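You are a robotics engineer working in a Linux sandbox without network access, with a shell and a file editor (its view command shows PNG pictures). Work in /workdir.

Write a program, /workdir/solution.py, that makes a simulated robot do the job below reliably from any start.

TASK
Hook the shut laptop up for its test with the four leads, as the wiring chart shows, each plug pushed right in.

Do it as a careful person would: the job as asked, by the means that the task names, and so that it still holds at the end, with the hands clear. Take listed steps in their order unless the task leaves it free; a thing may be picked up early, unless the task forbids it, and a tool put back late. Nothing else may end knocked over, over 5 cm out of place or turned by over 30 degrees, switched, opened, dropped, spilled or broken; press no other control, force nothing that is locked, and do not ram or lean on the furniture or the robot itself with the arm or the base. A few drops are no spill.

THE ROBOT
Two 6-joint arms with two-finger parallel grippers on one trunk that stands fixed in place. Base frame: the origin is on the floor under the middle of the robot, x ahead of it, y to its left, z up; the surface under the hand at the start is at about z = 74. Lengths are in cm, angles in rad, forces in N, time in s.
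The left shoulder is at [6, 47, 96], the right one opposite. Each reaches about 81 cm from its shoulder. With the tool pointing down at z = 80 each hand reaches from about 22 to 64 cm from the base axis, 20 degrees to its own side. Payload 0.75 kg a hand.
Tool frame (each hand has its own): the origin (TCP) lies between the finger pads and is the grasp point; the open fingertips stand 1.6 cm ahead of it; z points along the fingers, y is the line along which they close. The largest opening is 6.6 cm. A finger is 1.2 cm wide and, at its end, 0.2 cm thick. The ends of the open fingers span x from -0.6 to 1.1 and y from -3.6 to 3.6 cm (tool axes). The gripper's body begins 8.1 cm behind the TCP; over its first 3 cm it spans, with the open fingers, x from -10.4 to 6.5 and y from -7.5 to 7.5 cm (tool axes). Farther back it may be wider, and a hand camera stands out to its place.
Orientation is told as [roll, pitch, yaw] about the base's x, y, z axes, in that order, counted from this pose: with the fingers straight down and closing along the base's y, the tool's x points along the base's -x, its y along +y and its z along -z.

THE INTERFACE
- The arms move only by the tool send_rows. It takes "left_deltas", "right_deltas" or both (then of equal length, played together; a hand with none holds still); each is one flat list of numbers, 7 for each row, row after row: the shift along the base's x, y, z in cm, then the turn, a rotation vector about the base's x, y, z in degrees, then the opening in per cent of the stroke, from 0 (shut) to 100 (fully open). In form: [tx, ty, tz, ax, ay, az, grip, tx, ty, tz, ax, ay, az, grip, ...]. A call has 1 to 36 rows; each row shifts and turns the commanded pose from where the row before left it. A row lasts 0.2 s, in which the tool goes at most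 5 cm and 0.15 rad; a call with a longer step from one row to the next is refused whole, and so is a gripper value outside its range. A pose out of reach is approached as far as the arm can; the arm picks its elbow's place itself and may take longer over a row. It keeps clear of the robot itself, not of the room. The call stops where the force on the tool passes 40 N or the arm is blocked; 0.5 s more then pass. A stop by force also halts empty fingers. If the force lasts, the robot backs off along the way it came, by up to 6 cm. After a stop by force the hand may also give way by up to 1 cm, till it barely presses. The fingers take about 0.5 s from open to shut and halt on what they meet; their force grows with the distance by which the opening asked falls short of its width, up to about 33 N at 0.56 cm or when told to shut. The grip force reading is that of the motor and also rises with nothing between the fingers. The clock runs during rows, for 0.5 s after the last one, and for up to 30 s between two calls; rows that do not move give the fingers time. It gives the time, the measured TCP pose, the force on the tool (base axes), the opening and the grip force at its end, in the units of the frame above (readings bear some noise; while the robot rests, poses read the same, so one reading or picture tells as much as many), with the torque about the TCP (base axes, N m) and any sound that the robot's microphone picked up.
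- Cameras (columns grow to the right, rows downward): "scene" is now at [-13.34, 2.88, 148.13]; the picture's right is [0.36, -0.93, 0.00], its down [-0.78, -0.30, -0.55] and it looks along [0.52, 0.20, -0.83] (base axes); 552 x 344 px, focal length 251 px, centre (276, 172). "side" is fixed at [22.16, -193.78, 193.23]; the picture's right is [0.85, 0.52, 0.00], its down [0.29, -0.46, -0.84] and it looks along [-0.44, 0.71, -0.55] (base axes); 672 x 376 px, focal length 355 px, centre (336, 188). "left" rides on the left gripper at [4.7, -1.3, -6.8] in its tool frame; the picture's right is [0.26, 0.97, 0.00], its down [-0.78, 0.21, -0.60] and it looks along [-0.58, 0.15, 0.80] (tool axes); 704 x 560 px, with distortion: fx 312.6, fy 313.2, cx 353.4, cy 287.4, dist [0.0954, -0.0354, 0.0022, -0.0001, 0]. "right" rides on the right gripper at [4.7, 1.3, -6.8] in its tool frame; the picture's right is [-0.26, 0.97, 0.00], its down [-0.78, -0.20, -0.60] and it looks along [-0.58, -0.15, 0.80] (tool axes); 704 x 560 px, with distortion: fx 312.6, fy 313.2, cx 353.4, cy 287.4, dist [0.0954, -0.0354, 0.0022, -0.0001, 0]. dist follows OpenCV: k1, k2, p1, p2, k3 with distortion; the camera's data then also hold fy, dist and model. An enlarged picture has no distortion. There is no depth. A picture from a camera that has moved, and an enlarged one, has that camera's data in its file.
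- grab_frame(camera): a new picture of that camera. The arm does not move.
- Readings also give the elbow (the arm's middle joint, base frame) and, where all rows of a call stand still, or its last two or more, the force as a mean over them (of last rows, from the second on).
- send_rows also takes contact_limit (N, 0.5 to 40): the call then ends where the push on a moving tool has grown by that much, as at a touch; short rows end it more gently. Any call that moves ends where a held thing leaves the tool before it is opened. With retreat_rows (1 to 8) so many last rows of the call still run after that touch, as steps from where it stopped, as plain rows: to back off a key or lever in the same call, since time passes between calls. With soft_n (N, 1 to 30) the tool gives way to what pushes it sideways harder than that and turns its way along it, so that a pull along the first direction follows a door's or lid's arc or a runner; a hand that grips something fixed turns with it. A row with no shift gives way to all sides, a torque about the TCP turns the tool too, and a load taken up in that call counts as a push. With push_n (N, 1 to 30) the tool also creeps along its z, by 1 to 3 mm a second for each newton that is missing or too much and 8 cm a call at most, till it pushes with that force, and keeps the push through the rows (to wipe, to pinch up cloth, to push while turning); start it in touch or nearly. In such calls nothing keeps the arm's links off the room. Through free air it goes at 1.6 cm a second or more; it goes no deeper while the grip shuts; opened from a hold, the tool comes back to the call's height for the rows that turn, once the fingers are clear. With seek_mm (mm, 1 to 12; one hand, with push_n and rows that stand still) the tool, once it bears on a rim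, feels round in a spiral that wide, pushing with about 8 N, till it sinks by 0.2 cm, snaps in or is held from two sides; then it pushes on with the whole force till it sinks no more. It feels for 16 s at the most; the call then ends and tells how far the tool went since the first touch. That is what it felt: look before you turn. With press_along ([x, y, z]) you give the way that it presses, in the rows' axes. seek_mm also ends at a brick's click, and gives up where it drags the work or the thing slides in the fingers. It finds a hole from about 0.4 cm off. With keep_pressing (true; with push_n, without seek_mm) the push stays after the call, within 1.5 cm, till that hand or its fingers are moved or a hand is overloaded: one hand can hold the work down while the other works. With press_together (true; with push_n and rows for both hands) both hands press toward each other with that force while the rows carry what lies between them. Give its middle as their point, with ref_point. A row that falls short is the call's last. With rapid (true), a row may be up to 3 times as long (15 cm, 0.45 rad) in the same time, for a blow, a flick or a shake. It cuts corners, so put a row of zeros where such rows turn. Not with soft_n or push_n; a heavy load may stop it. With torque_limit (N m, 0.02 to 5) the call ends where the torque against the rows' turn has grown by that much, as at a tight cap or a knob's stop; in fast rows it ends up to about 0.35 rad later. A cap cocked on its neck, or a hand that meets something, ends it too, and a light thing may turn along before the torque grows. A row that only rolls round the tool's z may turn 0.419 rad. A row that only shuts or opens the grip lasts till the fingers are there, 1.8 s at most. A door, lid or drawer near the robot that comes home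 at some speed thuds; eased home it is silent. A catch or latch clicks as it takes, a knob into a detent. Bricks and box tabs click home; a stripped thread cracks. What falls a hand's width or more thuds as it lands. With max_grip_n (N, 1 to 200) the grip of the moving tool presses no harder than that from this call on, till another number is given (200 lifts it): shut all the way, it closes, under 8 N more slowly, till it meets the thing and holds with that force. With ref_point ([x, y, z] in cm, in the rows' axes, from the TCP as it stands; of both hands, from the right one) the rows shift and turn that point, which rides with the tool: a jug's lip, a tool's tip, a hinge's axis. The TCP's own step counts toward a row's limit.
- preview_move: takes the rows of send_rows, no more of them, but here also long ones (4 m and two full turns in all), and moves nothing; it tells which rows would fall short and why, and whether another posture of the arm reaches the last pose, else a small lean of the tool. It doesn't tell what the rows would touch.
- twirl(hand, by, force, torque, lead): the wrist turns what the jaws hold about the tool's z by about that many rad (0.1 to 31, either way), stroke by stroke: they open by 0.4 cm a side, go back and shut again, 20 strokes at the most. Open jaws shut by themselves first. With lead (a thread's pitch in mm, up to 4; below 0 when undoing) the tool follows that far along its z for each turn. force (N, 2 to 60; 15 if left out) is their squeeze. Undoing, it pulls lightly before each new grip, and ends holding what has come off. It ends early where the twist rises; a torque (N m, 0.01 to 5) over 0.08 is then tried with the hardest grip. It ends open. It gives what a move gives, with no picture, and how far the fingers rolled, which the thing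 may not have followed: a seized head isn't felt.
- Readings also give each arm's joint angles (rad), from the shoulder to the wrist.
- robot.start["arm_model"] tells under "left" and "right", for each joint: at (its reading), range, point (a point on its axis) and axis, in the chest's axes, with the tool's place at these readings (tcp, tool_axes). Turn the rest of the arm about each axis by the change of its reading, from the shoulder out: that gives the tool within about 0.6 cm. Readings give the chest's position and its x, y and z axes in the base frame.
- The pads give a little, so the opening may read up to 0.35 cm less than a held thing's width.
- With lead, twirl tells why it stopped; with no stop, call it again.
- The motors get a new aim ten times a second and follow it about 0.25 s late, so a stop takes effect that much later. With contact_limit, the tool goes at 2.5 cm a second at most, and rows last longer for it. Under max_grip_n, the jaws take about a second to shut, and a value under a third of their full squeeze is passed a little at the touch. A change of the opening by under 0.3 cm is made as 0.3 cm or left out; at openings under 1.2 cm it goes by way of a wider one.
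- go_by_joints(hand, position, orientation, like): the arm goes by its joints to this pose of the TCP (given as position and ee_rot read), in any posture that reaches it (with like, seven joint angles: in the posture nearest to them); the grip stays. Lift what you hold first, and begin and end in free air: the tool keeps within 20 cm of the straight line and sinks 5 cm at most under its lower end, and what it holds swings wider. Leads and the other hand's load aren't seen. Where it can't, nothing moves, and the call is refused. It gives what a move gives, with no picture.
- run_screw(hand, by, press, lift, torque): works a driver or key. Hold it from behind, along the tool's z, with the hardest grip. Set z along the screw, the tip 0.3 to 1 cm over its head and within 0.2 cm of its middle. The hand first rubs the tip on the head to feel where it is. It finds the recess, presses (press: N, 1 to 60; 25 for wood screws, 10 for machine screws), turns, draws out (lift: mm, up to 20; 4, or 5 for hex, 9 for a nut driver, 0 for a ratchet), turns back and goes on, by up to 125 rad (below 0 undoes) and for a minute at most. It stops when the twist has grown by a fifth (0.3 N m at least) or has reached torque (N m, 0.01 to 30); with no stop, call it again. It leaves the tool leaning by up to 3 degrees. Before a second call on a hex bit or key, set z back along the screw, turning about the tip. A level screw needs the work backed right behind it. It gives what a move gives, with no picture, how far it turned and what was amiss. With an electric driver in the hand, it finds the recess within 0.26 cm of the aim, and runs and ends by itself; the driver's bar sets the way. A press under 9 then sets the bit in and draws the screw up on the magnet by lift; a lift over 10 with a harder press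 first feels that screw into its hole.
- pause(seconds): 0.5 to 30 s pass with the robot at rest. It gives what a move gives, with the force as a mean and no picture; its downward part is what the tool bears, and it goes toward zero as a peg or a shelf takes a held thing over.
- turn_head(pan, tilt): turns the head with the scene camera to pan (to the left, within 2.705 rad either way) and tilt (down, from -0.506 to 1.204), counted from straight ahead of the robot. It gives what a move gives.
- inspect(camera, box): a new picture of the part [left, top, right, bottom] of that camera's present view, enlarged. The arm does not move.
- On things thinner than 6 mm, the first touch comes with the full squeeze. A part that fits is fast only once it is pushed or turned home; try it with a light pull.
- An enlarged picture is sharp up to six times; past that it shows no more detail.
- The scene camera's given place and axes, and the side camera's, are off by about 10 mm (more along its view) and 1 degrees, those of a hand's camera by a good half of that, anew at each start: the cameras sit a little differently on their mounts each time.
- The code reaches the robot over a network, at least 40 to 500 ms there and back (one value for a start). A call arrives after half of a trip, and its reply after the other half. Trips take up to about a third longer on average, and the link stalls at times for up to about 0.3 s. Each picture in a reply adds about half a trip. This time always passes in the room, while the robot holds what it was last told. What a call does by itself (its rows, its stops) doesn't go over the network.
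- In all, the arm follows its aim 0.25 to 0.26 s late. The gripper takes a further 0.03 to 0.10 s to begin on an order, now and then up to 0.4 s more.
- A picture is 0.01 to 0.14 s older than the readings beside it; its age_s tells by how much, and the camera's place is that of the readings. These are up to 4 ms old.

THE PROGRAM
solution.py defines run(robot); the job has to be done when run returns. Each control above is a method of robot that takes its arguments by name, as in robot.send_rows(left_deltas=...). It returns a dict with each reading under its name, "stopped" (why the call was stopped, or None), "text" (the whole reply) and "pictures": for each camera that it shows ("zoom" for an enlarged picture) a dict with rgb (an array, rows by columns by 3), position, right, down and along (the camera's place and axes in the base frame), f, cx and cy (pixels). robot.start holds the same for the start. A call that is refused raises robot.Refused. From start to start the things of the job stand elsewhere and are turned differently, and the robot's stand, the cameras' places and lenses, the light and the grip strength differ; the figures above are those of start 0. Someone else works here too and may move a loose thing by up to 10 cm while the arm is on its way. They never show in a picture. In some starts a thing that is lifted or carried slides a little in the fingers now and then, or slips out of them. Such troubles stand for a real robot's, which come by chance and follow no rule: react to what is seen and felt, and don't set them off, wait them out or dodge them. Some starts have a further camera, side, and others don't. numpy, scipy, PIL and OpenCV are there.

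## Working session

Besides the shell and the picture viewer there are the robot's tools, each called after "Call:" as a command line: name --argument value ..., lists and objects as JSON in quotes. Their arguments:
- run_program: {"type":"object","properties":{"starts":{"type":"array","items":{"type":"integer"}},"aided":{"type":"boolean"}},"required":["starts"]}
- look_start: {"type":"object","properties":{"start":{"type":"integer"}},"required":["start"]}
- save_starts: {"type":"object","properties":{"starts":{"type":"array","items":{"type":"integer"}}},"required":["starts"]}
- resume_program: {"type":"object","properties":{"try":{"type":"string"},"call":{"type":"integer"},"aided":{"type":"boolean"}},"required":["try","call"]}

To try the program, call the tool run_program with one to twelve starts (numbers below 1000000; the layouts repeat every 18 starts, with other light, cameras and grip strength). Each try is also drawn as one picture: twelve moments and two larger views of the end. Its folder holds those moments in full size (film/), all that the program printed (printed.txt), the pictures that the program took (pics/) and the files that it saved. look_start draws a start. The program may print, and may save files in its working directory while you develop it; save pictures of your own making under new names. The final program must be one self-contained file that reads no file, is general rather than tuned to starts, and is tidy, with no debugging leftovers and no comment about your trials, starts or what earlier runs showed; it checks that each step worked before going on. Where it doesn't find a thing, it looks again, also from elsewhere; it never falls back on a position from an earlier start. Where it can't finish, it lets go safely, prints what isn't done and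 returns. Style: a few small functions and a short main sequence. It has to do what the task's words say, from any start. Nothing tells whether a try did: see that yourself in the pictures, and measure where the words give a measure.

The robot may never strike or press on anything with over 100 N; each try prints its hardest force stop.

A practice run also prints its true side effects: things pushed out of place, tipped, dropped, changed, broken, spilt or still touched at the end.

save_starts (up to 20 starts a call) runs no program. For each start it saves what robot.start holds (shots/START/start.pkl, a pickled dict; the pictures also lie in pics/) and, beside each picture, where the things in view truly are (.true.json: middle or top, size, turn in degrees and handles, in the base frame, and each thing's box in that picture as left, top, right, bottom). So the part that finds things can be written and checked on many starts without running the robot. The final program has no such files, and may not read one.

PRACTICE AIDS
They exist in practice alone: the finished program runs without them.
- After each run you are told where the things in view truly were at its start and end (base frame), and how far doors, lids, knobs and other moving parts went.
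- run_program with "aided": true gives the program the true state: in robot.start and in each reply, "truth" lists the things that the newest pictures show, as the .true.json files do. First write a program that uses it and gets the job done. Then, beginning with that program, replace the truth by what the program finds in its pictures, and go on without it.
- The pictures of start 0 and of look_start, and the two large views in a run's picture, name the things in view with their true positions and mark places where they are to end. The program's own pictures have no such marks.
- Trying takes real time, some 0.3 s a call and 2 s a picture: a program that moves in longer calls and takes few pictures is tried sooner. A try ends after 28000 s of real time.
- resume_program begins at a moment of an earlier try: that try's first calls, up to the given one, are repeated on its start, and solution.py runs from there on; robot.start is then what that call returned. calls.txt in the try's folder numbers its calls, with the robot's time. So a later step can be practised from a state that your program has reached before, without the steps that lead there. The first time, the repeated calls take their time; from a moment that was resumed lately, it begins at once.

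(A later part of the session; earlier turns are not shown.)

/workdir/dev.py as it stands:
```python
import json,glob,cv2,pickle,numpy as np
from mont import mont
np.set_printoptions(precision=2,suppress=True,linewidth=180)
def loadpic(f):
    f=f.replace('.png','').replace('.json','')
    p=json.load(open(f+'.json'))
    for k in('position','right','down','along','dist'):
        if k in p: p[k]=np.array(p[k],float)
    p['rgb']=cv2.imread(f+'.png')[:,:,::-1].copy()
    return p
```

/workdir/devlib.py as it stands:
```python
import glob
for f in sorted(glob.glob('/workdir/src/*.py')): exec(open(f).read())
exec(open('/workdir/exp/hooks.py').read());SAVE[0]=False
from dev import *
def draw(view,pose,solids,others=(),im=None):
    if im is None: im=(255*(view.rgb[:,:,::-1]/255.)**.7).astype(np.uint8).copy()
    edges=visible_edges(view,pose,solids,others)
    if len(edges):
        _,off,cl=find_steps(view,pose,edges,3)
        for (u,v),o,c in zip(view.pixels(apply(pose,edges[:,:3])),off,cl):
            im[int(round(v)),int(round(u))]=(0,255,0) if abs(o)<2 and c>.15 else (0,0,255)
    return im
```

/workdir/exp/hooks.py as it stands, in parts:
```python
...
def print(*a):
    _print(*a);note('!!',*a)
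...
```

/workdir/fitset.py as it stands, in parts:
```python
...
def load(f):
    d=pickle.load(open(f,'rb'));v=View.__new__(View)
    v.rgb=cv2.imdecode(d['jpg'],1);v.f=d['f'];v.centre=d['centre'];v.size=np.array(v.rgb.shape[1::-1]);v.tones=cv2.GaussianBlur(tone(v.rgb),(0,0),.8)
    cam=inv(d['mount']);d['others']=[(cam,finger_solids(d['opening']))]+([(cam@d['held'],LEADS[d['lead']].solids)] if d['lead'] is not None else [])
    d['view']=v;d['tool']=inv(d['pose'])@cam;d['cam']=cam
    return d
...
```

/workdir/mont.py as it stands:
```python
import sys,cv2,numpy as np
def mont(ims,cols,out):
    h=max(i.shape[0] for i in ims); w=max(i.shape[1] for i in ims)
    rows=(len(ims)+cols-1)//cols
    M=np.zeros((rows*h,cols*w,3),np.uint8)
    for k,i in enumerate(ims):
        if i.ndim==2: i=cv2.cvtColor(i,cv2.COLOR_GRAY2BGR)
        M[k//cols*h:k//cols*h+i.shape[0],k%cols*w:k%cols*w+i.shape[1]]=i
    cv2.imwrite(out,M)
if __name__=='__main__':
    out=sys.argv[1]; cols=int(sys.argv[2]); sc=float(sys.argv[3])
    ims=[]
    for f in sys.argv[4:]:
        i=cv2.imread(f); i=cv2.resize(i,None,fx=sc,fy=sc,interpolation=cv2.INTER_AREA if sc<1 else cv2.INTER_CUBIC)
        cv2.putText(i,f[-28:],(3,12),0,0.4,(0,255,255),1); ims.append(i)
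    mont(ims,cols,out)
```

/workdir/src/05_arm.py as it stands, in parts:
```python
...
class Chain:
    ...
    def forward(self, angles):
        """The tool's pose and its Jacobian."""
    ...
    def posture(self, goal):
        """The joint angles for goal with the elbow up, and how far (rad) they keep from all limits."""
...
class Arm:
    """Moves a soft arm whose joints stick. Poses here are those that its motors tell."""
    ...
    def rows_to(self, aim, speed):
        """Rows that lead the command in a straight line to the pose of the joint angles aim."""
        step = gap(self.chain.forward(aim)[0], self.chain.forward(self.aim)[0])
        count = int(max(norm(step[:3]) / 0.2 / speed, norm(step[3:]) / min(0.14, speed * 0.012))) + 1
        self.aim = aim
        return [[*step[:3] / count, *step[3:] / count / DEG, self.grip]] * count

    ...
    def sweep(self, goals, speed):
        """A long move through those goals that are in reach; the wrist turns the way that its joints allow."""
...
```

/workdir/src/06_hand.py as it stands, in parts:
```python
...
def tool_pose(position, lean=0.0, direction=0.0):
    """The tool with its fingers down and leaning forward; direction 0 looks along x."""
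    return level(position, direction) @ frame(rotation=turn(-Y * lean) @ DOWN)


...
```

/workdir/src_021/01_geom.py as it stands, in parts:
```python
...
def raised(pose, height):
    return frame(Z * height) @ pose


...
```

Call:
run_program --starts '[2,8,4,5,6,7]' --aided true

```text
start 2: the program ran to its end; ended at 608 s after 530 calls; force stops 0; side effects: none; picture: runs/023_start2/film.png
truly, at the start (base frame, cm): black power lead middle [28.2, 37.5, 75.1]; black power plug middle [30.7, 22.8, 75.4], turned -180.0 degrees; black power plug middle [25.7, 22.8, 75.4], turned -180.0 degrees; yellow network lead middle [37.6, 39.2, 75.1]; yellow network plug middle [40.1, 26.1, 75.4], turned -180.0 degrees; yellow network plug middle [35.1, 26.1, 75.4], turned -180.0 degrees; blue data lead middle [37.7, -26.5, 75.0]; blue data plug middle [40.2, -13.6, 75.3], turned 0.0 degrees; blue data plug middle [35.2, -13.6, 75.3], turned 0.0 degrees; red video lead middle [28.3, -24.8, 75.0]; red video plug middle [30.8, -10.1, 75.3], turned 0.0 degrees; red video plug middle [25.8, -10.1, 75.3], turned 0.0 degrees; shut laptop middle [45.4, 6.4, 78.7], turned -90.0 degrees; drive dock middle [50.3, -16.2, 80.7], turned -90.0 degrees; beige work board middle [39.4, 6.4, 76.0], turned -90.0 degrees; network switch middle [50.2, 29.0, 77.7], turned -90.0 degrees
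truly, at the end (base frame, cm): black power lead middle [27.4, 31.4, 76.0]; black power plug middle [43.9, 40.4, 78.6], turned -89.0 degrees; black power plug middle [34.7, 14.5, 78.1], turned -91.0 degrees; yellow network lead middle [28.1, 21.8, 76.4]; yellow network plug middle [44.1, 29.0, 78.3], turned -89.0 degrees; yellow network plug middle [34.9, 9.1, 78.1], turned -91.0 degrees; blue data lead middle [28.1, -8.3, 76.3]; blue data plug middle [44.0, -13.9, 78.3], turned -90.0 degrees; blue data plug middle [34.7, 3.6, 78.1], turned -90.0 degrees; red video lead middle [30.8, -22.1, 76.5]; red video plug middle [44.1, -32.5, 78.3], turned -90.0 degrees; red video plug middle [34.7, -1.8, 78.1], turned -89.0 degrees; power unit middle [50.3, 42.9, 78.1], turned -90.0 degrees
All eight plugs are home.

start 8: the program ran to its end; ended at 1082 s after 776 calls; force stops 1, the hardest at 40 N; side effects: none; picture: runs/023_start8/film.png
truly, at the start (base frame, cm): black power lead middle [42.9, 20.0, 75.1]; black power plug middle [45.6, 5.3, 75.4], turned -179.0 degrees; black power plug middle [40.6, 5.2, 75.4], turned -179.0 degrees; yellow network lead middle [52.3, 21.9, 75.1]; yellow network plug middle [54.9, 8.8, 75.4], turned -179.0 degrees; yellow network plug middle [49.9, 8.7, 75.4], turned -179.0 degrees; blue data lead middle [53.2, -43.9, 75.0]; blue data plug middle [55.5, -30.9, 75.3], turned 1.0 degrees; blue data plug middle [50.5, -31.0, 75.3], turned 1.0 degrees; red video lead middle [43.7, -42.3, 75.0]; red video plug middle [46.0, -27.6, 75.3], turned 1.0 degrees; red video plug middle [41.0, -27.6, 75.3], turned 1.0 degrees; shut laptop middle [60.5, -10.9, 78.7], turned -89.0 degrees; beige work board middle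 [54.5, -11.0, 76.0], turned -89.0 degrees; network switch middle [65.0, 11.7, 77.7], turned -89.0 degrees; drive dock middle [65.6, -33.5, 80.7], turned -89.0 degrees
truly, at the end (base frame, cm): black power lead middle [42.4, 14.2, 76.1]; black power plug middle [58.6, 23.1, 78.6], turned -88.0 degrees; black power plug middle [49.7, -2.9, 78.1], turned -90.0 degrees; yellow network lead middle [51.3, 20.6, 75.6]; yellow network plug middle [58.9, 11.7, 78.3], turned -90.0 degrees; yellow network plug middle [50.0, 8.7, 75.4], turned -176.0 degrees; blue data lead middle [43.2, -25.7, 76.2]; blue data plug middle [59.3, -31.1, 78.3], turned -90.0 degrees; blue data plug middle [49.8, -13.8, 78.1], turned -88.0 degrees; red video lead middle [43.8, -38.3, 76.0]; red video plug middle [59.6, -49.8, 78.3], turned -90.0 degrees; red video plug middle [49.9, -19.2, 78.1], turned -88.0 degrees
the left arm was stopped: stopped in row 28 (left hand): the force on the tool passed its limit at 40 N (the readings are from after the stop); the commanded pose is now the measured one
no loose yellow network plug is to be seen in reach
no loose yellow network plug is to be seen in reach
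no loose yellow network plug is to be seen in reach
no loose yellow network plug is to be seen in reach
no loose yellow network plug is to be seen in reach
no loose yellow network plug is to be seen in reach
no loose yellow network plug is to be seen in reach
no loose yellow network plug is to be seen in reach
no loose yellow network plug is to be seen in reach
no loose yellow network plug is to be seen in reach
no loose yellow network plug is to be seen in reach
no loose yellow network plug is to be seen in reach
no loose yellow network plug is to be seen in reach
no loose yellow network plug is to be seen in reach
no loose yellow network plug is to be seen in reach
Not done: laptop NETWORK

start 4: the program ran to its end; ended at 88 s after 45 calls; force stops 0; side effects: none; picture: runs/023_start4/film.png
truly, at the start (base frame, cm): black power lead middle [29.0, 32.0, 75.1]; black power plug middle [31.4, 17.2, 75.4], turned 180.0 degrees; black power plug middle [26.4, 17.3, 75.4], turned 180.0 degrees; yellow network lead middle [38.4, 33.6, 75.1]; yellow network plug middle [40.8, 20.5, 75.4], turned 180.0 degrees; yellow network plug middle [35.8, 20.5, 75.4], turned 180.0 degrees; blue data lead middle [38.0, -32.1, 75.0]; blue data plug middle [40.6, -19.2, 75.3], turned 0.0 degrees; blue data plug middle [35.6, -19.2, 75.3], turned 0.0 degrees; red video lead middle [28.7, -30.3, 75.0]; red video plug middle [31.2, -15.7, 75.3], turned 0.0 degrees; red video plug middle [26.2, -15.6, 75.3], turned 0.0 degrees; network switch middle [50.9, 23.3, 77.7], turned -90.0 degrees; shut laptop middle [46.0, 0.7, 78.7], turned -90.0 degrees; beige work board middle [40.0, 0.8, 76.0], turned -90.0 degrees; wiring chart middle [64.4, 9.0, 88.7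], turned -90.0 degrees
truly, at the end (base frame, cm): black power lead middle [29.0, 32.0, 75.1]; black power plug middle [31.4, 17.2, 75.4], turned 180.0 degrees; black power plug middle [26.4, 17.3, 75.4], turned 180.0 degrees; yellow network lead middle [38.4, 33.6, 75.1]; yellow network plug middle [40.8, 20.5, 75.4], turned 180.0 degrees; yellow network plug middle [35.8, 20.5, 75.4], turned 180.0 degrees; blue data lead middle [38.0, -32.1, 75.0]; blue data plug middle [40.6, -19.2, 75.3], turned 0.0 degrees; blue data plug middle [35.6, -19.2, 75.3], turned 0.0 degrees; red video lead middle [28.7, -30.3, 75.0]; red video plug middle [31.2, -15.7, 75.3], turned 0.0 degrees; red video plug middle [26.2, -15.6, 75.3], turned 0.0 degrees; beige work board middle [40.0, 0.8, 76.0], turned -90.0 degrees; shut laptop middle [46.0, 0.7, 78.7], turned -90.0 degrees; drive dock middle [50.7, -21.9, 80.7], turned -90.0 degrees; test monitor middle [50.6, -35.8, 82.1], turned -90.0 degrees
the right camera does not show the bench
the right camera does not show the bench
the right camera does not show the bench
Not done: 19 V, laptop POWER, IN 2, laptop VIDEO, PORT 2, laptop NETWORK, DATA, laptop DATA

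start 5: the program ran to its end; ended at 647 s after 493 calls; force stops 0; side effects: none; picture: runs/023_start5/film.png
truly, at the start (base frame, cm): black power lead middle [34.0, 26.4, 75.1]; black power plug middle [36.6, 11.6, 75.4], turned -180.0 degrees; black power plug middle [31.6, 11.6, 75.4], turned -180.0 degrees; yellow network lead middle [43.4, 28.1, 75.1]; yellow network plug middle [46.0, 15.0, 75.4], turned -180.0 degrees; yellow network plug middle [40.9, 15.0, 75.4], turned -180.0 degrees; blue data lead middle [43.8, -37.6, 75.0]; blue data plug middle [46.2, -24.7, 75.3], turned 0.0 degrees; blue data plug middle [41.2, -24.7, 75.3], turned 0.0 degrees; red video lead middle [34.4, -36.0, 75.0]; red video plug middle [36.8, -21.2, 75.3], turned 0.0 degrees; red video plug middle [31.8, -21.3, 75.3], turned 0.0 degrees; shut laptop middle [51.4, -4.7, 78.7], turned -90.0 degrees; drive dock middle [56.3, -27.3, 80.7], turned -90.0 degrees; beige work board middle [45.4, -4.7, 76.0], turned -90.0 degrees; network switch middle [56.0, 17.9, 77.7], turned -90.0 degrees
truly, at the end (base frame, cm): black power lead middle [33.1, 20.0, 76.0]; black power plug middle [40.6, 3.4, 78.1], turned -91.0 degrees; yellow network lead middle [33.9, 10.6, 76.3]; yellow network plug middle [40.8, -2.0, 78.1], turned -92.0 degrees; blue data lead middle [34.1, -19.5, 76.3]; blue data plug middle [50.1, -24.9, 78.3], turned -90.0 degrees; blue data plug middle [40.7, -7.5, 78.2], turned -90.0 degrees; red video lead middle [36.8, -32.9, 76.4]; red video plug middle [50.2, -43.6, 78.3], turned -90.0 degrees; red video plug middle [40.7, -12.9, 78.1], turned -90.0 degrees
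All eight plugs are home.

start 6: the program ran to its end; ended at 739 s after 492 calls; force stops 0; side effects: none; picture: runs/023_start6/film.png
truly, at the start (base frame, cm): black power lead middle [29.3, 34.2, 75.1]; black power plug middle [31.8, 19.5, 75.4], turned -180.0 degrees; black power plug middle [26.8, 19.5, 75.4], turned -180.0 degrees; yellow network lead middle [38.7, 36.0, 75.1]; yellow network plug middle [41.2, 22.9, 75.4], turned -180.0 degrees; yellow network plug middle [36.2, 22.8, 75.4], turned -180.0 degrees; blue data lead middle [38.8, -29.8, 75.0]; blue data plug middle [41.3, -16.8, 75.3], turned 0.0 degrees; blue data plug middle [36.3, -16.9, 75.3], turned 0.0 degrees; red video lead middle [29.4, -28.1, 75.0]; red video plug middle [31.9, -13.4, 75.3], turned 0.0 degrees; red video plug middle [26.9, -13.4, 75.3], turned 0.0 degrees; network switch middle [51.3, 25.7, 77.7], turned -90.0 degrees; shut laptop middle [46.5, 3.1, 78.7], turned -90.0 degrees; beige work board middle [40.5, 3.1, 76.0], turned -90.0 degrees; power unit middle [51.3, 39.6, 78.1], turned -90.0 degrees
truly, at the end (base frame, cm): black power lead middle [28.4, 27.9, 76.0]; black power plug middle [35.8, 11.2, 78.1], turned -91.0 degrees; yellow network lead middle [29.1, 18.6, 76.3]; yellow network plug middle [36.0, 5.8, 78.1], turned -91.0 degrees; blue data lead middle [29.2, -11.6, 76.2]; blue data plug middle [35.8, 0.3, 78.1], turned -90.0 degrees; red video lead middle [32.0, -25.4, 76.5]; red video plug middle [45.2, -35.7, 78.3], turned -91.0 degrees; red video plug middle [35.8, -5.1, 78.1], turned -89.0 degrees; power unit middle [51.5, 39.6, 78.1], turned -90.0 degrees
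All eight plugs are home.

start 7: the program ran to its end; ended at 833 s after 839 calls; force stops 4, the hardest at 53 N; side effects: none; picture: runs/023_start7/film.png
truly, at the start (base frame, cm): black power lead middle [34.0, 38.4, 75.1]; black power plug middle [36.4, 23.7, 75.4], turned 180.0 degrees; black power plug middle [31.4, 23.7, 75.4], turned 180.0 degrees; yellow network lead middle [43.4, 40.1, 75.1]; yellow network plug middle [45.9, 27.0, 75.4], turned 180.0 degrees; yellow network plug middle [40.9, 27.0, 75.4], turned 180.0 degrees; blue data lead middle [43.1, -25.7, 75.0]; blue data plug middle [45.6, -12.7, 75.3], turned 0.0 degrees; blue data plug middle [40.6, -12.7, 75.3], turned 0.0 degrees; red video lead middle [33.7, -23.9, 75.0]; red video plug middle [36.3, -9.2, 75.3], turned 0.0 degrees; red video plug middle [31.3, -9.2, 75.3], turned 0.0 degrees; shut laptop middle [51.1, 7.2, 78.7], turned -90.0 degrees; beige work board middle [45.1, 7.2, 76.0], turned -90.0 degrees; drive dock middle [55.7, -15.4, 80.7], turned -90.0 degrees; network switch middle [56.0, 29.8, 77.7], turned -90.0 degrees
truly, at the end (base frame, cm): black power lead middle [33.0, 31.9, 76.0]; black power plug middle [40.4, 15.5, 78.1], turned -91.0 degrees; yellow network lead middle [33.8, 22.9, 76.3]; yellow network plug middle [40.5, 10.1, 78.1], turned -92.0 degrees; blue data lead middle [33.6, -7.3, 76.4]; blue data plug middle [40.3, 4.7, 78.1], turned -90.0 degrees; red video lead middle [33.4, -19.3, 76.0]; red video plug middle [49.4, -31.6, 78.3], turned -92.0 degrees; red video plug middle [40.3, -0.8, 78.1], turned -89.0 degrees; power unit middle [56.3, 43.7, 78.1], turned -90.0 degrees
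the right arm was stopped: stopped in row 2 (right hand): the force on the tool passed its limit at 40 N (the readings are from after the stop); the commanded pose is now the measured one
the right arm was stopped: stopped in row 1 (right hand): the force on the tool passed its limit at 44 N (the readings are from after the stop); the commanded pose is now the measured one
the right arm was stopped: stopped in row 2 (right hand): the force on the tool passed its limit at 45 N (the readings are from after the stop); the commanded pose is now the measured one
the right arm was stopped: stopped in row 1 (right hand): the force on the tool passed its limit at 53 N (the readings are from after the stop); the commanded pose is now the measured one
All eight plugs are home.
```

```bash
cd /workdir && python3 summ.py runs/023_start{2,8,4,5,6,7} | cut -c1-420
```

```text
##### runs/023_start2 board [40.43  5.4  76.28] -0.0069259
[5] 19 V: L 0.24/18 L3 0:.80 8:.52 14:.05 20:-.16* => -0.09
[109] laptop POWER: L 0.23/24 L3 0:.79(-8,7) 2~:.67(-8,6) 8:.50(-8,6) 14:.33(-7,7) 20:.21 25:-.18* => -0.20
[217] IN 2: R 0.25/18 L4 0:.84 2~:.77 6:.66 8:.51 14:.41 20:.01* => -0.00
[265] laptop VIDEO: R 0.25/18 {[285] pm 0.55} L3 0:.92(-11,-3) 2~:.83 6:.72 8:.69 14:.52 20:.41 25:.01* =>  0.01
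[310] PORT 2: L 0.25/18 L5 0:1.11 8:.63 14:.21 20:-.05* =>  0.04
[354] laptop NETWORK: L 0.25/18 L3 0:1.09 2~:.95 8:.55 14:.20 20:-.06 25:-.06 =>  0.00
[400] DATA: R 0.25/18 L4 0:.79(-13,6) 2~:.64 2~:.60 8:.51 14:.31 20:-.13* => -0.10
[448] laptop DATA: R 0.25/18 L3 0:.80 4:.72 2~:.71 8:.60 14:.41 20:.10 25:-.07 => -0.06 <lNETWORK 0.72 -0.00> {[511] !! All eight plugs are home.}
##### runs/023_start8 board [ 56.22 -10.69  75.99] 0.01854
 {[3] !! the left arm was stopped: stopped in row 28 (left hand): }
[8] 19 V: L 0.25/18 L3 0:.86(16,11) 2~:.76 8:.51 14:.34 20:-.07* => -0.06
[84] laptop POWER: L 0.25/18 {[143] relay [-12.    6.    0.6] -44.72987129574066}
[143] laptop POWER: R 0.18/18 {[200] pm 0.28} L5 0:.88 4:.76 8:.60 14:.45 20:.35 25:-.07* => -0.02
[229] IN 2: R 0.25/18 L5 0:.83 4:.68 8:.53 14:.17 20:-.01 25:-.01 => -0.01
[281] laptop VIDEO: R 0.25/18 L4 0:.84(-13,12) 2~:.78 6:.66 8:.64 14:.44 20:.06 25:-.03 => -0.01
[329] PORT 2: L 0.10/24 L3 0:1.12 8:.67 14:.24 20:-.01* =>  0.06
[409] DATA: R 0.25/18 L3 0:.80 4:.62 8:.47 14:.25 20:-.11(2,-9)* => -0.03
[451] laptop DATA: R 0.25/18 L3 0:.76(4,16) 2~:.72 8:.55 14:.38 20:-.03* =>  0.01
[591] laptop NETWORK: {[602] !! no loose yellow network plug is to be seen in reach} <19 V 0.73 -0.04> {[617] !! Not done: laptop NETWORK}
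##### runs/023_start4 board [42.43 -0.68 75.57] -0.0127934
 {[5] loc 0.45} {[5] !! the right camera does not show the bench} {[10] loc 0.44} {[10] !! the right camera does not show the bench} {[15] loc 0.38} {[15] !! the right camera does not show the bench} {[15] !! Not done: 19 V, laptop POWER, IN 2, laptop VIDEO, PORT 2,}
##### runs/023_start5 board [44.97 -4.43 76.09] 0.00924449
[5] 19 V: L 0.25/18 L3 0:.81 8:.53 14:.33 20:-.12* => -0.13
[47] laptop POWER: L 0.25/18 L5 0:.86 4:.59 8:.42 14:.30 20:-.09* => -0.08
[93] IN 2: R 0.25/18 L3 0:.81 4:.67 8:.53 14:.36 20:.35 25:-.03* => -0.02
[137] laptop VIDEO: R 0.25/18 L3 0:.79(-8,5) 2~:.73 8:.46 14:.33 20:-.03* => -0.02
[181] PORT 2: L 0.25/18 L3 0:1.08 8:.66 14:.38 20:.01* =>  0.03
[223] laptop NETWORK: L 0.19/24 L4 0:1.00(-7,6) 8:.51(-6,7) 14:.14 20:-.09* => -0.07
[263] DATA: R 0.25/18 L3 0:.77 4:.61 8:.47 14:.03 20:-.10 => -0.09
[305] laptop DATA: R 0.25/18 L4 0:.73 8:.53 14:.35 20:-.11* => -0.05 {[362] !! All eight plugs are home.}
##### runs/023_start6 board [42.79  3.13 74.14] -0.0055692
[5] 19 V: L 0.25/18 L3 0:.77 8:.51 14:.35 20:-.13* => -0.13
[90] laptop POWER: L 0.22/24 L3 0:.85 4:.58 8:.38 14:-.12* => -0.15
[172] IN 2: R 0.25/18 L4 0:.86 4:.73 8:.62 14:.46 20:-.04* => -0.01
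[220] laptop VIDEO: R 0.25/18 L3 0:.82 4:.74 8:.65 14:.58 20:.40 25:-.05* => -0.01
[262] PORT 2: L 0.25/18 L3 0:1.15 4:.84 8:.52 14:.05* =>  0.08
[302] laptop NETWORK: L 0.25/18 L4 0:1.09 8:.60 14:.32 20:-.06* => -0.02
[342] DATA: R 0.25/18 {[359] loc 0.55} L3 0:.79 4:.57 8:.40 14:-.04* => -0.02
[382] laptop DATA: R 0.25/18 L3 0:.77 4:.58 8:.56 14:.40 20:-.06* => -0.07 {[439] !! All eight plugs are home.}
##### runs/023_start7 board [46.65  6.41 74.4 ] -0.0012907
[5] 19 V: L 0.25/18 L3 0:.87 4:.71 8:.49 14:.39 20:.28 25:-.13* => -0.11
[50] laptop POWER: L 0.25/18 L3 0:.83 8:.58 14:.39 20:.33 25:-.07* => -0.08
[97] IN 2: R 0.25/18 {[121] pm 0.26} {held 1.88 [-0.18 -0.17 -0.35| 0.3  0.2 -0.2]} L4 0:.87(10,33) 2~:.87(5,31) 2~:.76 6:.67 8:.52 14:.11* =>  0.01
[148] laptop VIDEO: R 0.25/18 {[166] !! the right arm was stopped: stopped in row 2 (right hand):}
[166] laptop VIDEO: R 0.25/18 {[186] !! the right arm was stopped: stopped in row 1 (right hand):}
[186] laptop VIDEO: R 0.25/18 {[208] pm 0.28} {held 1.88 [-0.25 -0.18 -0.39| 0.8  0.4 -0.5]} L3 0:.85(-41,10) 2~:.86(-21,17) 2~:.79 6:.72 8:.68 14:.44 20:.43 25:-.03* => -0.02
[237] PORT 2: L 0.25/18 L3 0:1.08 8:.69 14:.26 20:-.02* => -0.02
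[281] laptop NETWORK: L 0.25/18 L4 0:1.11(-10,-17) 2~:.94 8:.56(-7,6) 14:.29(-7,7) 20:-.12* => -0.05
[327] DATA: R 0.25/18 {[343] !! the right arm was stopped: stopped in row 2 (right hand):}
[343] DATA: R 0.25/18 {[365] !! the right arm was stopped: stopped in row 1 (right hand):}
[365] DATA: R 0.25/18 {[389] pm 0.19} {held 1.58 [-0.25 -0.14 -0.35| 0.4  0.8 -0.2]} L3 0:.84(-20,20) 2~:.81(-20,15) 2~:.60 8:.36 14:-.10* => -0.09
[412] laptop DATA: R 0.11/30 {[434] pm 0.20} {held 1.58 [-0.29 -0.16 -0.27| 0.4  0.8 -0.4]} L7 0:.82 2~:.82 6:.83 10:.82 12:.82 12:.82 12:.81 L7 0:.87 4:.80 8:.68 8:.67 14:.63 20:.39 25:.39 29:.38 32:-.02* =>  0.00 <lNETWORK 0.79 0.02> {[520] !! All eight plugs are home.}
```

```bash
cd /workdir && ls runs/023_start4/*.jpg runs/023_start7/t00*.jpg runs/023_start8/t00*.jpg | tr '\n' ' '; head -12 runs/023_start4/log.txt; head -12 runs/023_start7/log.txt;  head -12 runs/023_start8/log.txt; head -14 runs/023_start8/calls.txt | cut -c1-200; python3 mont.py v/a.png 3 0.8 runs/023_start4/t00{2,3,4,5}*.jpg runs/023_start7/t00{4,5}*.jpg
```

```text
runs/023_start4/t001_board.jpg runs/023_start4/t002_calibrate.jpg runs/023_start4/t003_locate.jpg runs/023_start4/t004_calibrate.jpg runs/023_start4/t005_locate.jpg runs/023_start4/t006_board.jpg runs/023_start4/t007_calibrate.jpg runs/023_start4/t008_locate.jpg runs/023_start4/t009_calibrate.jpg runs/023_start4/t010_locate.jpg runs/023_start4/t011_board.jpg runs/023_start4/t012_calibrate.jpg runs/023_start4/t013_locate.jpg runs/023_start4/t014_calibrate.jpg runs/023_start4/t015_locate.jpg runs/023_start7/t001_board.jpg runs/023_start7/t002_calibrate.jpg runs/023_start7/t003_locate.jpg runs/023_start7/t004_calibrate.jpg runs/023_start7/t005_locate.jpg runs/023_start7/t006_board.jpg runs/023_start7/t007_zoom.jpg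 runs/023_start7/t008_socket.jpg runs/023_start7/t009_zoom.jpg runs/023_start8/t001_board.jpg runs/023_start8/t002_calibrate.jpg runs/023_start8/t003_locate.jpg runs/023_start8/t004_board.jpg runs/023_start8/t005_calibrate.jpg runs/023_start8/t006_locate.jpg runs/023_start8/t007_calibrate.jpg runs/023_start8/t008_locate.jpg runs/023_start8/t009_board.jpg [1] board [42.43 -0.68 75.57] -0.012793403222693843
[3]    locate 1.00 sd 2.65 jump [ 2.21 -1.34  0.88|-0.9  0.6 -4.3]
[5]    locate 0.45 sd 2.65 jump [-0.76 -1.64  1.72|-1.9  0.5 -0.0]
[5] !! the right camera does not show the bench
[8]    locate 1.00 sd 2.65 jump [ 2.25 -1.30  0.90|-1.0  0.5 -4.3]
[10]    locate 0.44 sd 2.65 jump [-0.82 -1.66  1.62|-2.0  0.2  0.1]
[10] !! the right camera does not show the bench
[13]    locate 1.00 sd 2.65 jump [ 2.22 -1.31  0.89|-0.9  0.6 -4.3]
[15]    locate 0.38 sd 2.65 jump [ 0.33 -0.55  0.31|-0.9 -1.4 -4.6]
[15] !! the right camera does not show the bench
[15] !! Not done: 19 V, laptop POWER, IN 2, laptop VIDEO, PORT 2, laptop NETWORK, DATA, laptop DATA
[1] board [46.65  6.41 74.4 ] -0.0012907101600558453
[3]    locate 0.94 sd 2.63 jump [ 1.39 -0.69 -0.23|-0.4  1.5 -0.4]
[5]    locate 0.94 sd 2.70 jump [ 1.08 -0.38  0.20| 0.4 -0.7 -0.9]
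[5] == 19 V
[8] socket 19 V 0.20 [ 0.27 -0.01 -0.01| 0.0 -0.7  0.2]
[12] found 0.98 1.00 [-8.96 14.91]
[13] found 0.96 1.00 [-14.03  14.9 ]
[14] found 0.98 1.00 [-8.75 14.96]
[15] found 0.97 1.00 [-13.76  14.94]
[16] found 0.41 0.68 [  6.78 -16.54]
[16] loose [([-8.8, 15.0, 0.6], -90), ([-13.8, 14.9, 0.6], -89)]
[16] way left 0.25 17.999999999999986
[1] board [ 56.22 -10.69  75.99] 0.01854832331932956
[3]    locate 0.97 sd 2.72 jump [ 1.63  0.47  1.03| 1.5 -0.1  0.2]
[3] !! the left arm was stopped: stopped in row 28 (left hand): the force on the tool passed its limit at 40 N (the readings are from after the stop); the commanded pose is now the measured one
[6]    locate 0.97 sd 2.72 jump [ 1.60  0.48  1.04| 1.5 -0.2  0.2]
[8]    locate 0.61 sd 2.66 jump [ 1.52  1.84 -0.22| 1.9  0.2  1.4]
[8] == 19 V
[11] socket 19 V 0.15 [ 0.34  0.00 -0.00|-0.0  0.3 -0.0]
[15] found 0.92 1.00 [-8.97 15.03]
[16] found 0.95 1.00 [-14.06  15.05]
[17] found 0.35 0.50 [-21.09  18.22]
[18] found 0.41 1.00 [-20.67  50.02]
[19] found 0.38 0.67 [ 6.64 14.41]
1 6.4 s send_rows
2 9.2 s send_rows
3 10.6 s turn_head
4 10.9 s grab_frame
5 19.3 s send_rows
6 20.5 s send_rows
7 20.8 s grab_frame
8 21.7 s inspect
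9 22.1 s grab_frame
10 29.6 s send_rows
11 30.5 s send_rows
12 31.6 s send_rows
13 32.9 s turn_head
14 33.1 s grab_frame
```

View /workdir/v/a.png

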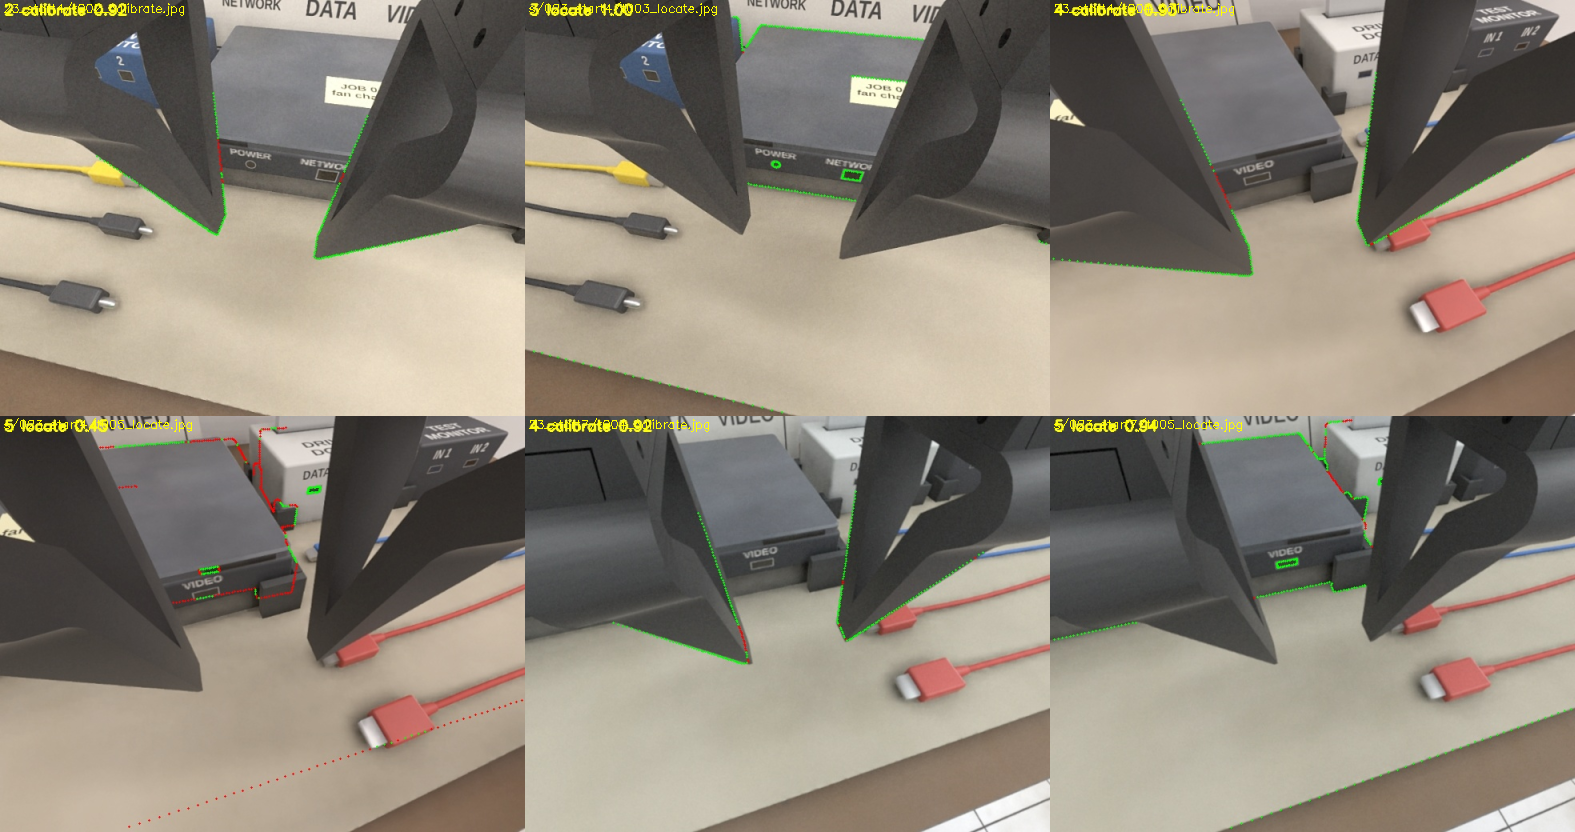

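```bash
cd /workdir && python3 - <<'EOF'
import cv2,numpy as np,pickle
a=cv2.imread('runs/023_start7/t004_calibrate.jpg')[80:340,130:460]
b=cv2.imread('runs/023_start7/t005_locate.jpg')[80:340,130:460]
cv2.imwrite('v/a.png',cv2.resize(np.hstack([a,b]),None,fx=2.4,fy=2.4,interpolation=cv2.INTER_CUBIC))
s=pickle.load(open('shots/7/start.pkl','rb'))
print(np.array(s['arm_model']['left']['range']).round(2).tolist())
EOF
ls runs/023_start7/pics | head -24 | tr '\n' ' '; cat runs/023_start7/pics/016_right.json | tr -d '\n ' | cut -c1-600
```

```text
[[-3.05, 3.05], [-1.82, 1.22], [0.0, 0.0], [0.03, 3.11], [-3.05, 3.05], [-1.83, 2.2], [-3.05, 3.05]]
000_left.json 000_left.png 000_right.json 000_right.png 000_scene.json 000_scene.png 000_side.json 000_side.png 005_scene.json 005_scene.png 009_left.json 009_left.png 010_zoom.json 010_zoom.png 011_left.json 011_left.png 017_right.json 017_right.png 018_zoom.json 018_zoom.png 019_right.json 019_right.png 023_scene.json 023_scene.png cat: runs/023_start7/pics/016_right.json: No such file or directory
```

View /workdir/v/a.png

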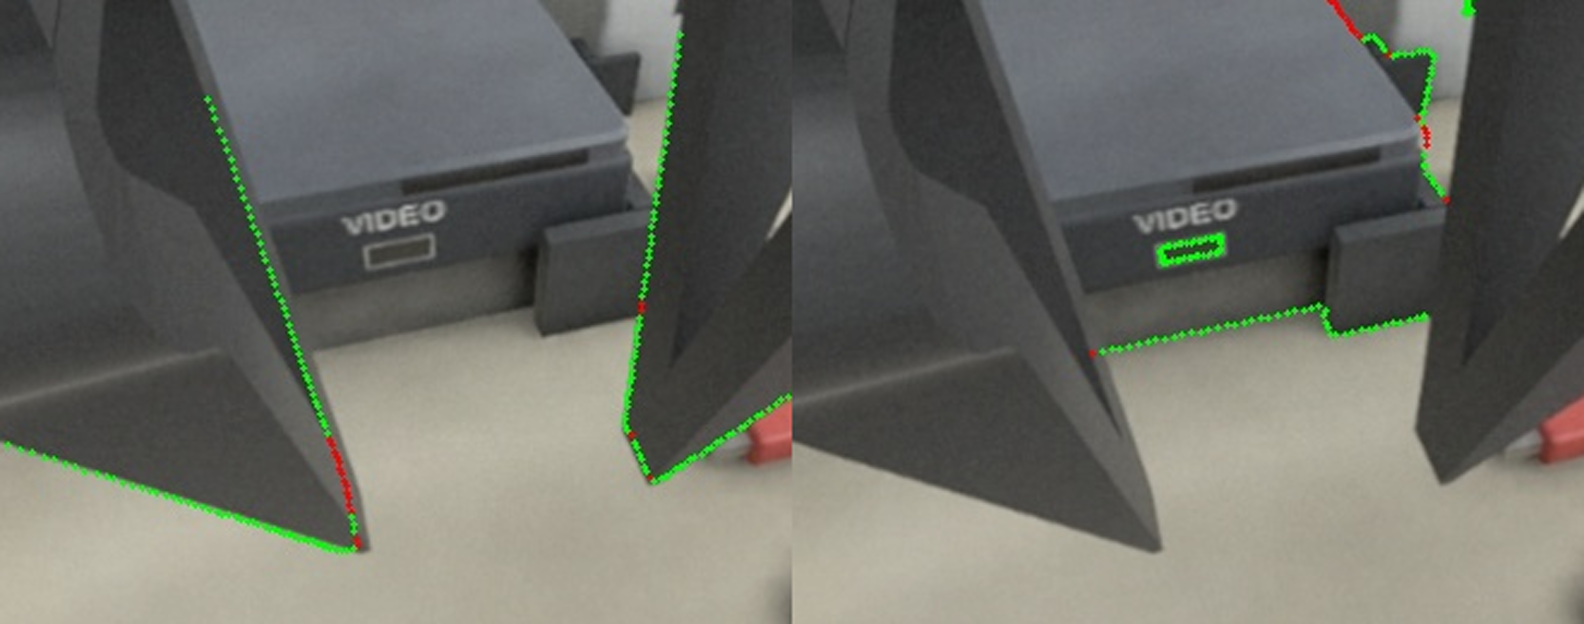

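```bash
cd /workdir && cat > t19.py <<'EOF'
from devlib import *
start=pickle.load(open('shots/8/start.pkl','rb'))
class R:
    Refused=Exception
    def __init__(s): s.start=start
a=Arm(R(),'left')
p=tool_pose((43.2,-3.9,84));a.angles=a.aim=a.chain.posture(p)[0];a.pose=p
def send(aims,speed,rest=0):
    n=0
    for aim in aims:
        d=aim-a.aim;r=a.rows_to(aim,speed);n+=len(r);print(n,a.chain.forward(aim)[0][:3,3].round(1),(d/len(r)/.2).round(2),aim.round(2))
a.send=send
a.sweep([raised(p,3.5),raised(p,7),tool_pose((24,58,104))],22)
EOF
python3 t19.py; python3 mont.py v/a.png 2 1 shots/8/pics/000_side.png shots/3/pics/000_side.png shots/5/pics/000_side.png runs/023_start8/t001_board.jpg
```

```text
1 [42.  -0.  85.2] [-0.11 -1.14  2.02 -0.   -0.88 -0.11] [0.92 1.08 0.49 0.   1.58 0.92]
4 [49.   6.7 89.5] [-0.27  0.01 -0.25 -0.    0.25 -0.27] [0.75 1.08 0.34 0.   1.72 0.75]
6 [51.6 11.5 92.3] [-0.23 -0.28  0.32 -0.   -0.04 -0.23] [0.66 0.97 0.46 0.   1.71 0.66]
8 [53.5 16.7 95. ] [-0.23 -0.28  0.32 -0.   -0.04 -0.23] [0.57 0.86 0.59 0.   1.7  0.57]
10 [54.5 22.1 97.4] [-0.23 -0.28  0.32 -0.   -0.04 -0.23] [0.47 0.74 0.72 0.   1.68 0.47]
12 [54.6 27.5 99.7] [-0.23 -0.28  0.32 -0.   -0.04 -0.23] [0.38 0.63 0.84 0.   1.67 0.38]
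14 [ 53.9  32.8 101.6] [-0.23 -0.28  0.32 -0.   -0.04 -0.23] [0.29 0.52 0.97 0.   1.65 0.29]
16 [ 52.4  37.8 103.3] [-0.23 -0.28  0.32 -0.   -0.04 -0.23] [0.2  0.41 1.09 0.   1.64 0.19]
18 [ 50.1  42.5 104.7] [-0.23 -0.28  0.32 -0.   -0.04 -0.23] [0.1  0.29 1.22 0.   1.63 0.1 ]
20 [ 47.3  46.6 105.7] [-0.23 -0.28  0.32 -0.   -0.04 -0.23] [0.01 0.18 1.35 0.   1.61 0.01]
22 [ 43.9  50.2 106.3] [-0.23 -0.28  0.32 -0.   -0.04 -0.23] [-0.08  0.07  1.47 -0.    1.6  -0.08]
24 [ 40.2  53.1 106.6] [-0.23 -0.28  0.32 -0.   -0.04 -0.23] [-0.18 -0.04  1.6  -0.    1.58 -0.18]
26 [ 36.2  55.3 106.6] [-0.23 -0.28  0.32 -0.   -0.04 -0.23] [-0.27 -0.15  1.73 -0.    1.57 -0.27]
29 [ 26.4  50.3 101.5] [ 0.18 -0.57  0.78  0.   -0.21  0.18] [-0.16 -0.5   2.19 -0.    1.45 -0.16]
30 [ 25.2  54.1 102.8] [-0.99 -0.05 -0.17 -0.    0.23 -0.99] [-0.36 -0.51  2.16 -0.    1.49 -0.36]
31 [ 24.  58. 104.] [-0.96  0.09 -0.27 -0.    0.18 -0.96] [-0.55 -0.49  2.1  -0.    1.53 -0.55]
```

View /workdir/v/a.png

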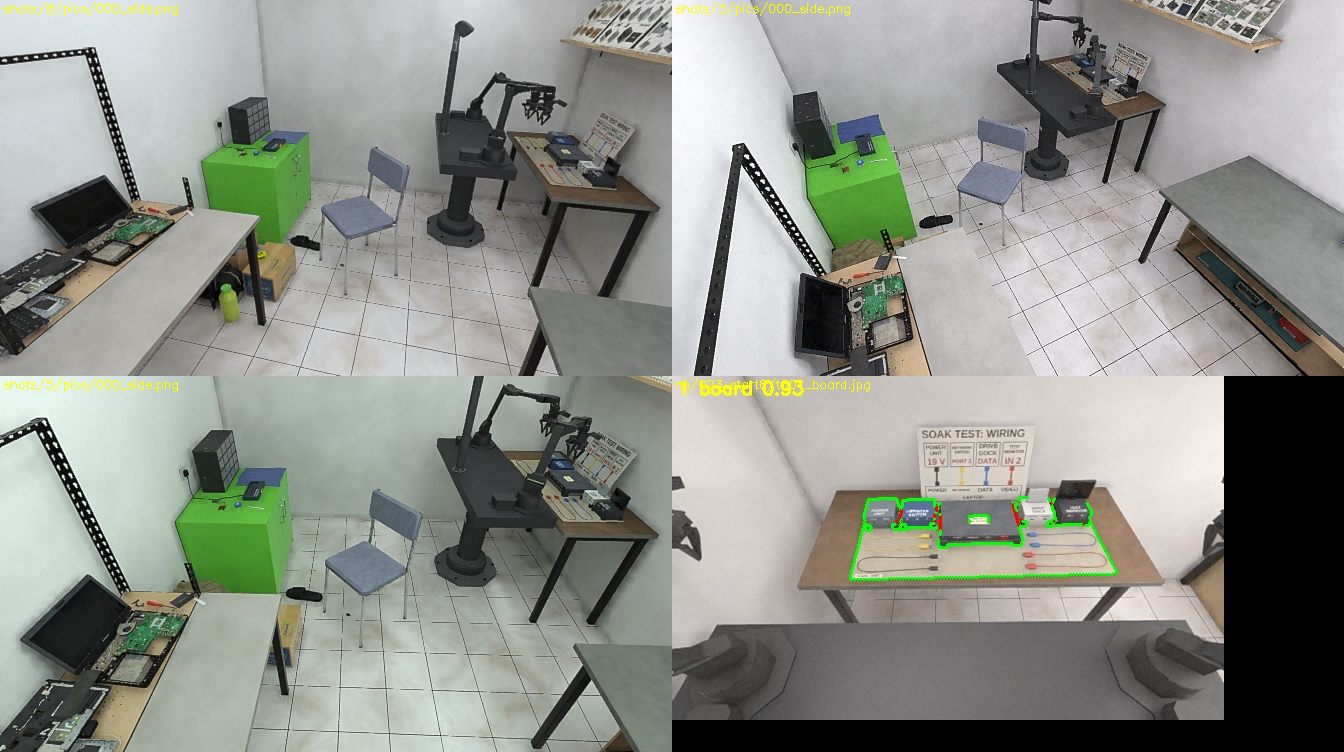

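```bash
cd /workdir && grep -n "loose \[\|== laptop NETWORK" runs/023_start8/log.txt | sed -n '5,20p' | cut -c1-150; grep -A14 "== laptop NETWORK" runs/023_start8/log.txt | head -30 | cut -c1-150; grep -A12 "== laptop NETWORK" runs/021_start8/log.txt | grep "loose\|way" | head; head -1 runs/021_start8/log.txt
```

```text
200:[289] loose [([-13.8, -15.0, 0.5], 93)]
221:[337] loose [([0.6, 18.5, 0.7], -92)]
233:[369] == laptop NETWORK
235:[375] loose []
237:[375] == laptop NETWORK
239:[381] loose []
241:[381] == laptop NETWORK
243:[387] loose []
245:[387] == laptop NETWORK
248:[398] loose []
250:[398] == laptop NETWORK
253:[409] loose []
261:[419] loose [([0.7, -18.5, 0.5], 89), ([-4.3, -18.5, 0.5], 89)]
278:[459] loose [([-4.2, -18.3, 0.5], 76)]
298:[508] == laptop NETWORK
300:[514] loose []
[369] == laptop NETWORK
[372] socket laptop NETWORK 0.34 [-0.03 -0.02  0.00| 0.0  0.1  0.4]
[375] loose []
[375] !! no loose yellow network plug is to be seen in reach
[375] == laptop NETWORK
[378] socket laptop NETWORK 0.33 [-0.03 -0.02  0.00| 0.0  0.1  0.4]
[381] loose []
[381] !! no loose yellow network plug is to be seen in reach
[381] == laptop NETWORK
[384] socket laptop NETWORK 0.33 [-0.03 -0.02  0.00| 0.0  0.1  0.4]
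[387] loose []
[387] !! no loose yellow network plug is to be seen in reach
[387] == laptop NETWORK
[390] socket laptop NETWORK 0.33 [-0.03 -0.02  0.00| 0.0  0.1  0.4]
[398] found 0.32 0.22 [-2.41 20.16]
[398] loose []
[398] !! no loose yellow network plug is to be seen in reach
[398] == laptop NETWORK
[401] socket laptop NETWORK 0.33 [-0.03 -0.02  0.00| 0.0  0.1  0.4]
[409] found 0.32 0.19 [-2.38 20.1 ]
[409] loose []
[409] !! no loose yellow network plug is to be seen in reach
[409] == DATA
[412] socket DATA 0.22 [ 0.14  0.01 -0.00| 0.0  0.2 -0.3]
[416] found 0.99 1.00 [  0.68 -18.48]
[417] found 0.98 0.92 [ -4.35 -18.46]
[418] found 0.98 1.00 [  0.59 -18.45]
[419] found 0.97 1.00 [ -4.55 -18.43]
[419] loose [([0.7, -18.5, 0.5], 89), ([-4.3, -18.5, 0.5], 89)]
[419] way right 0.25 17.999999999999986
[326] loose [([-4.4, 18.5, 0.6], -84)]
[326] way left 0.25 17.999999999999986
[344] loose [([-11.9, 3.8, 0.6], -48)]
[344] way right 0.12 17.999999999999986
[1] board [ 56.21 -10.67  76.  ] 0.018341043362769024
```

```bash
cd /workdir && ls runs/023_start8/t37[3-5]* runs/023_start8/t39[4-8]*; python3 mont.py v/a.png 2 1.2 runs/023_start8/t373*.jpg runs/023_start8/t398*.jpg runs/023_start8/t395*.jpg runs/023_start8/t396*.jpg
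```

```text
runs/023_start8/t373_zoom.jpg
runs/023_start8/t374_zoom.jpg
runs/023_start8/t375_zoom.jpg
runs/023_start8/t394_locate.jpg
runs/023_start8/t395_locate.jpg
runs/023_start8/t396_locate.jpg
runs/023_start8/t397_locate.jpg
runs/023_start8/t398_found.jpg
```

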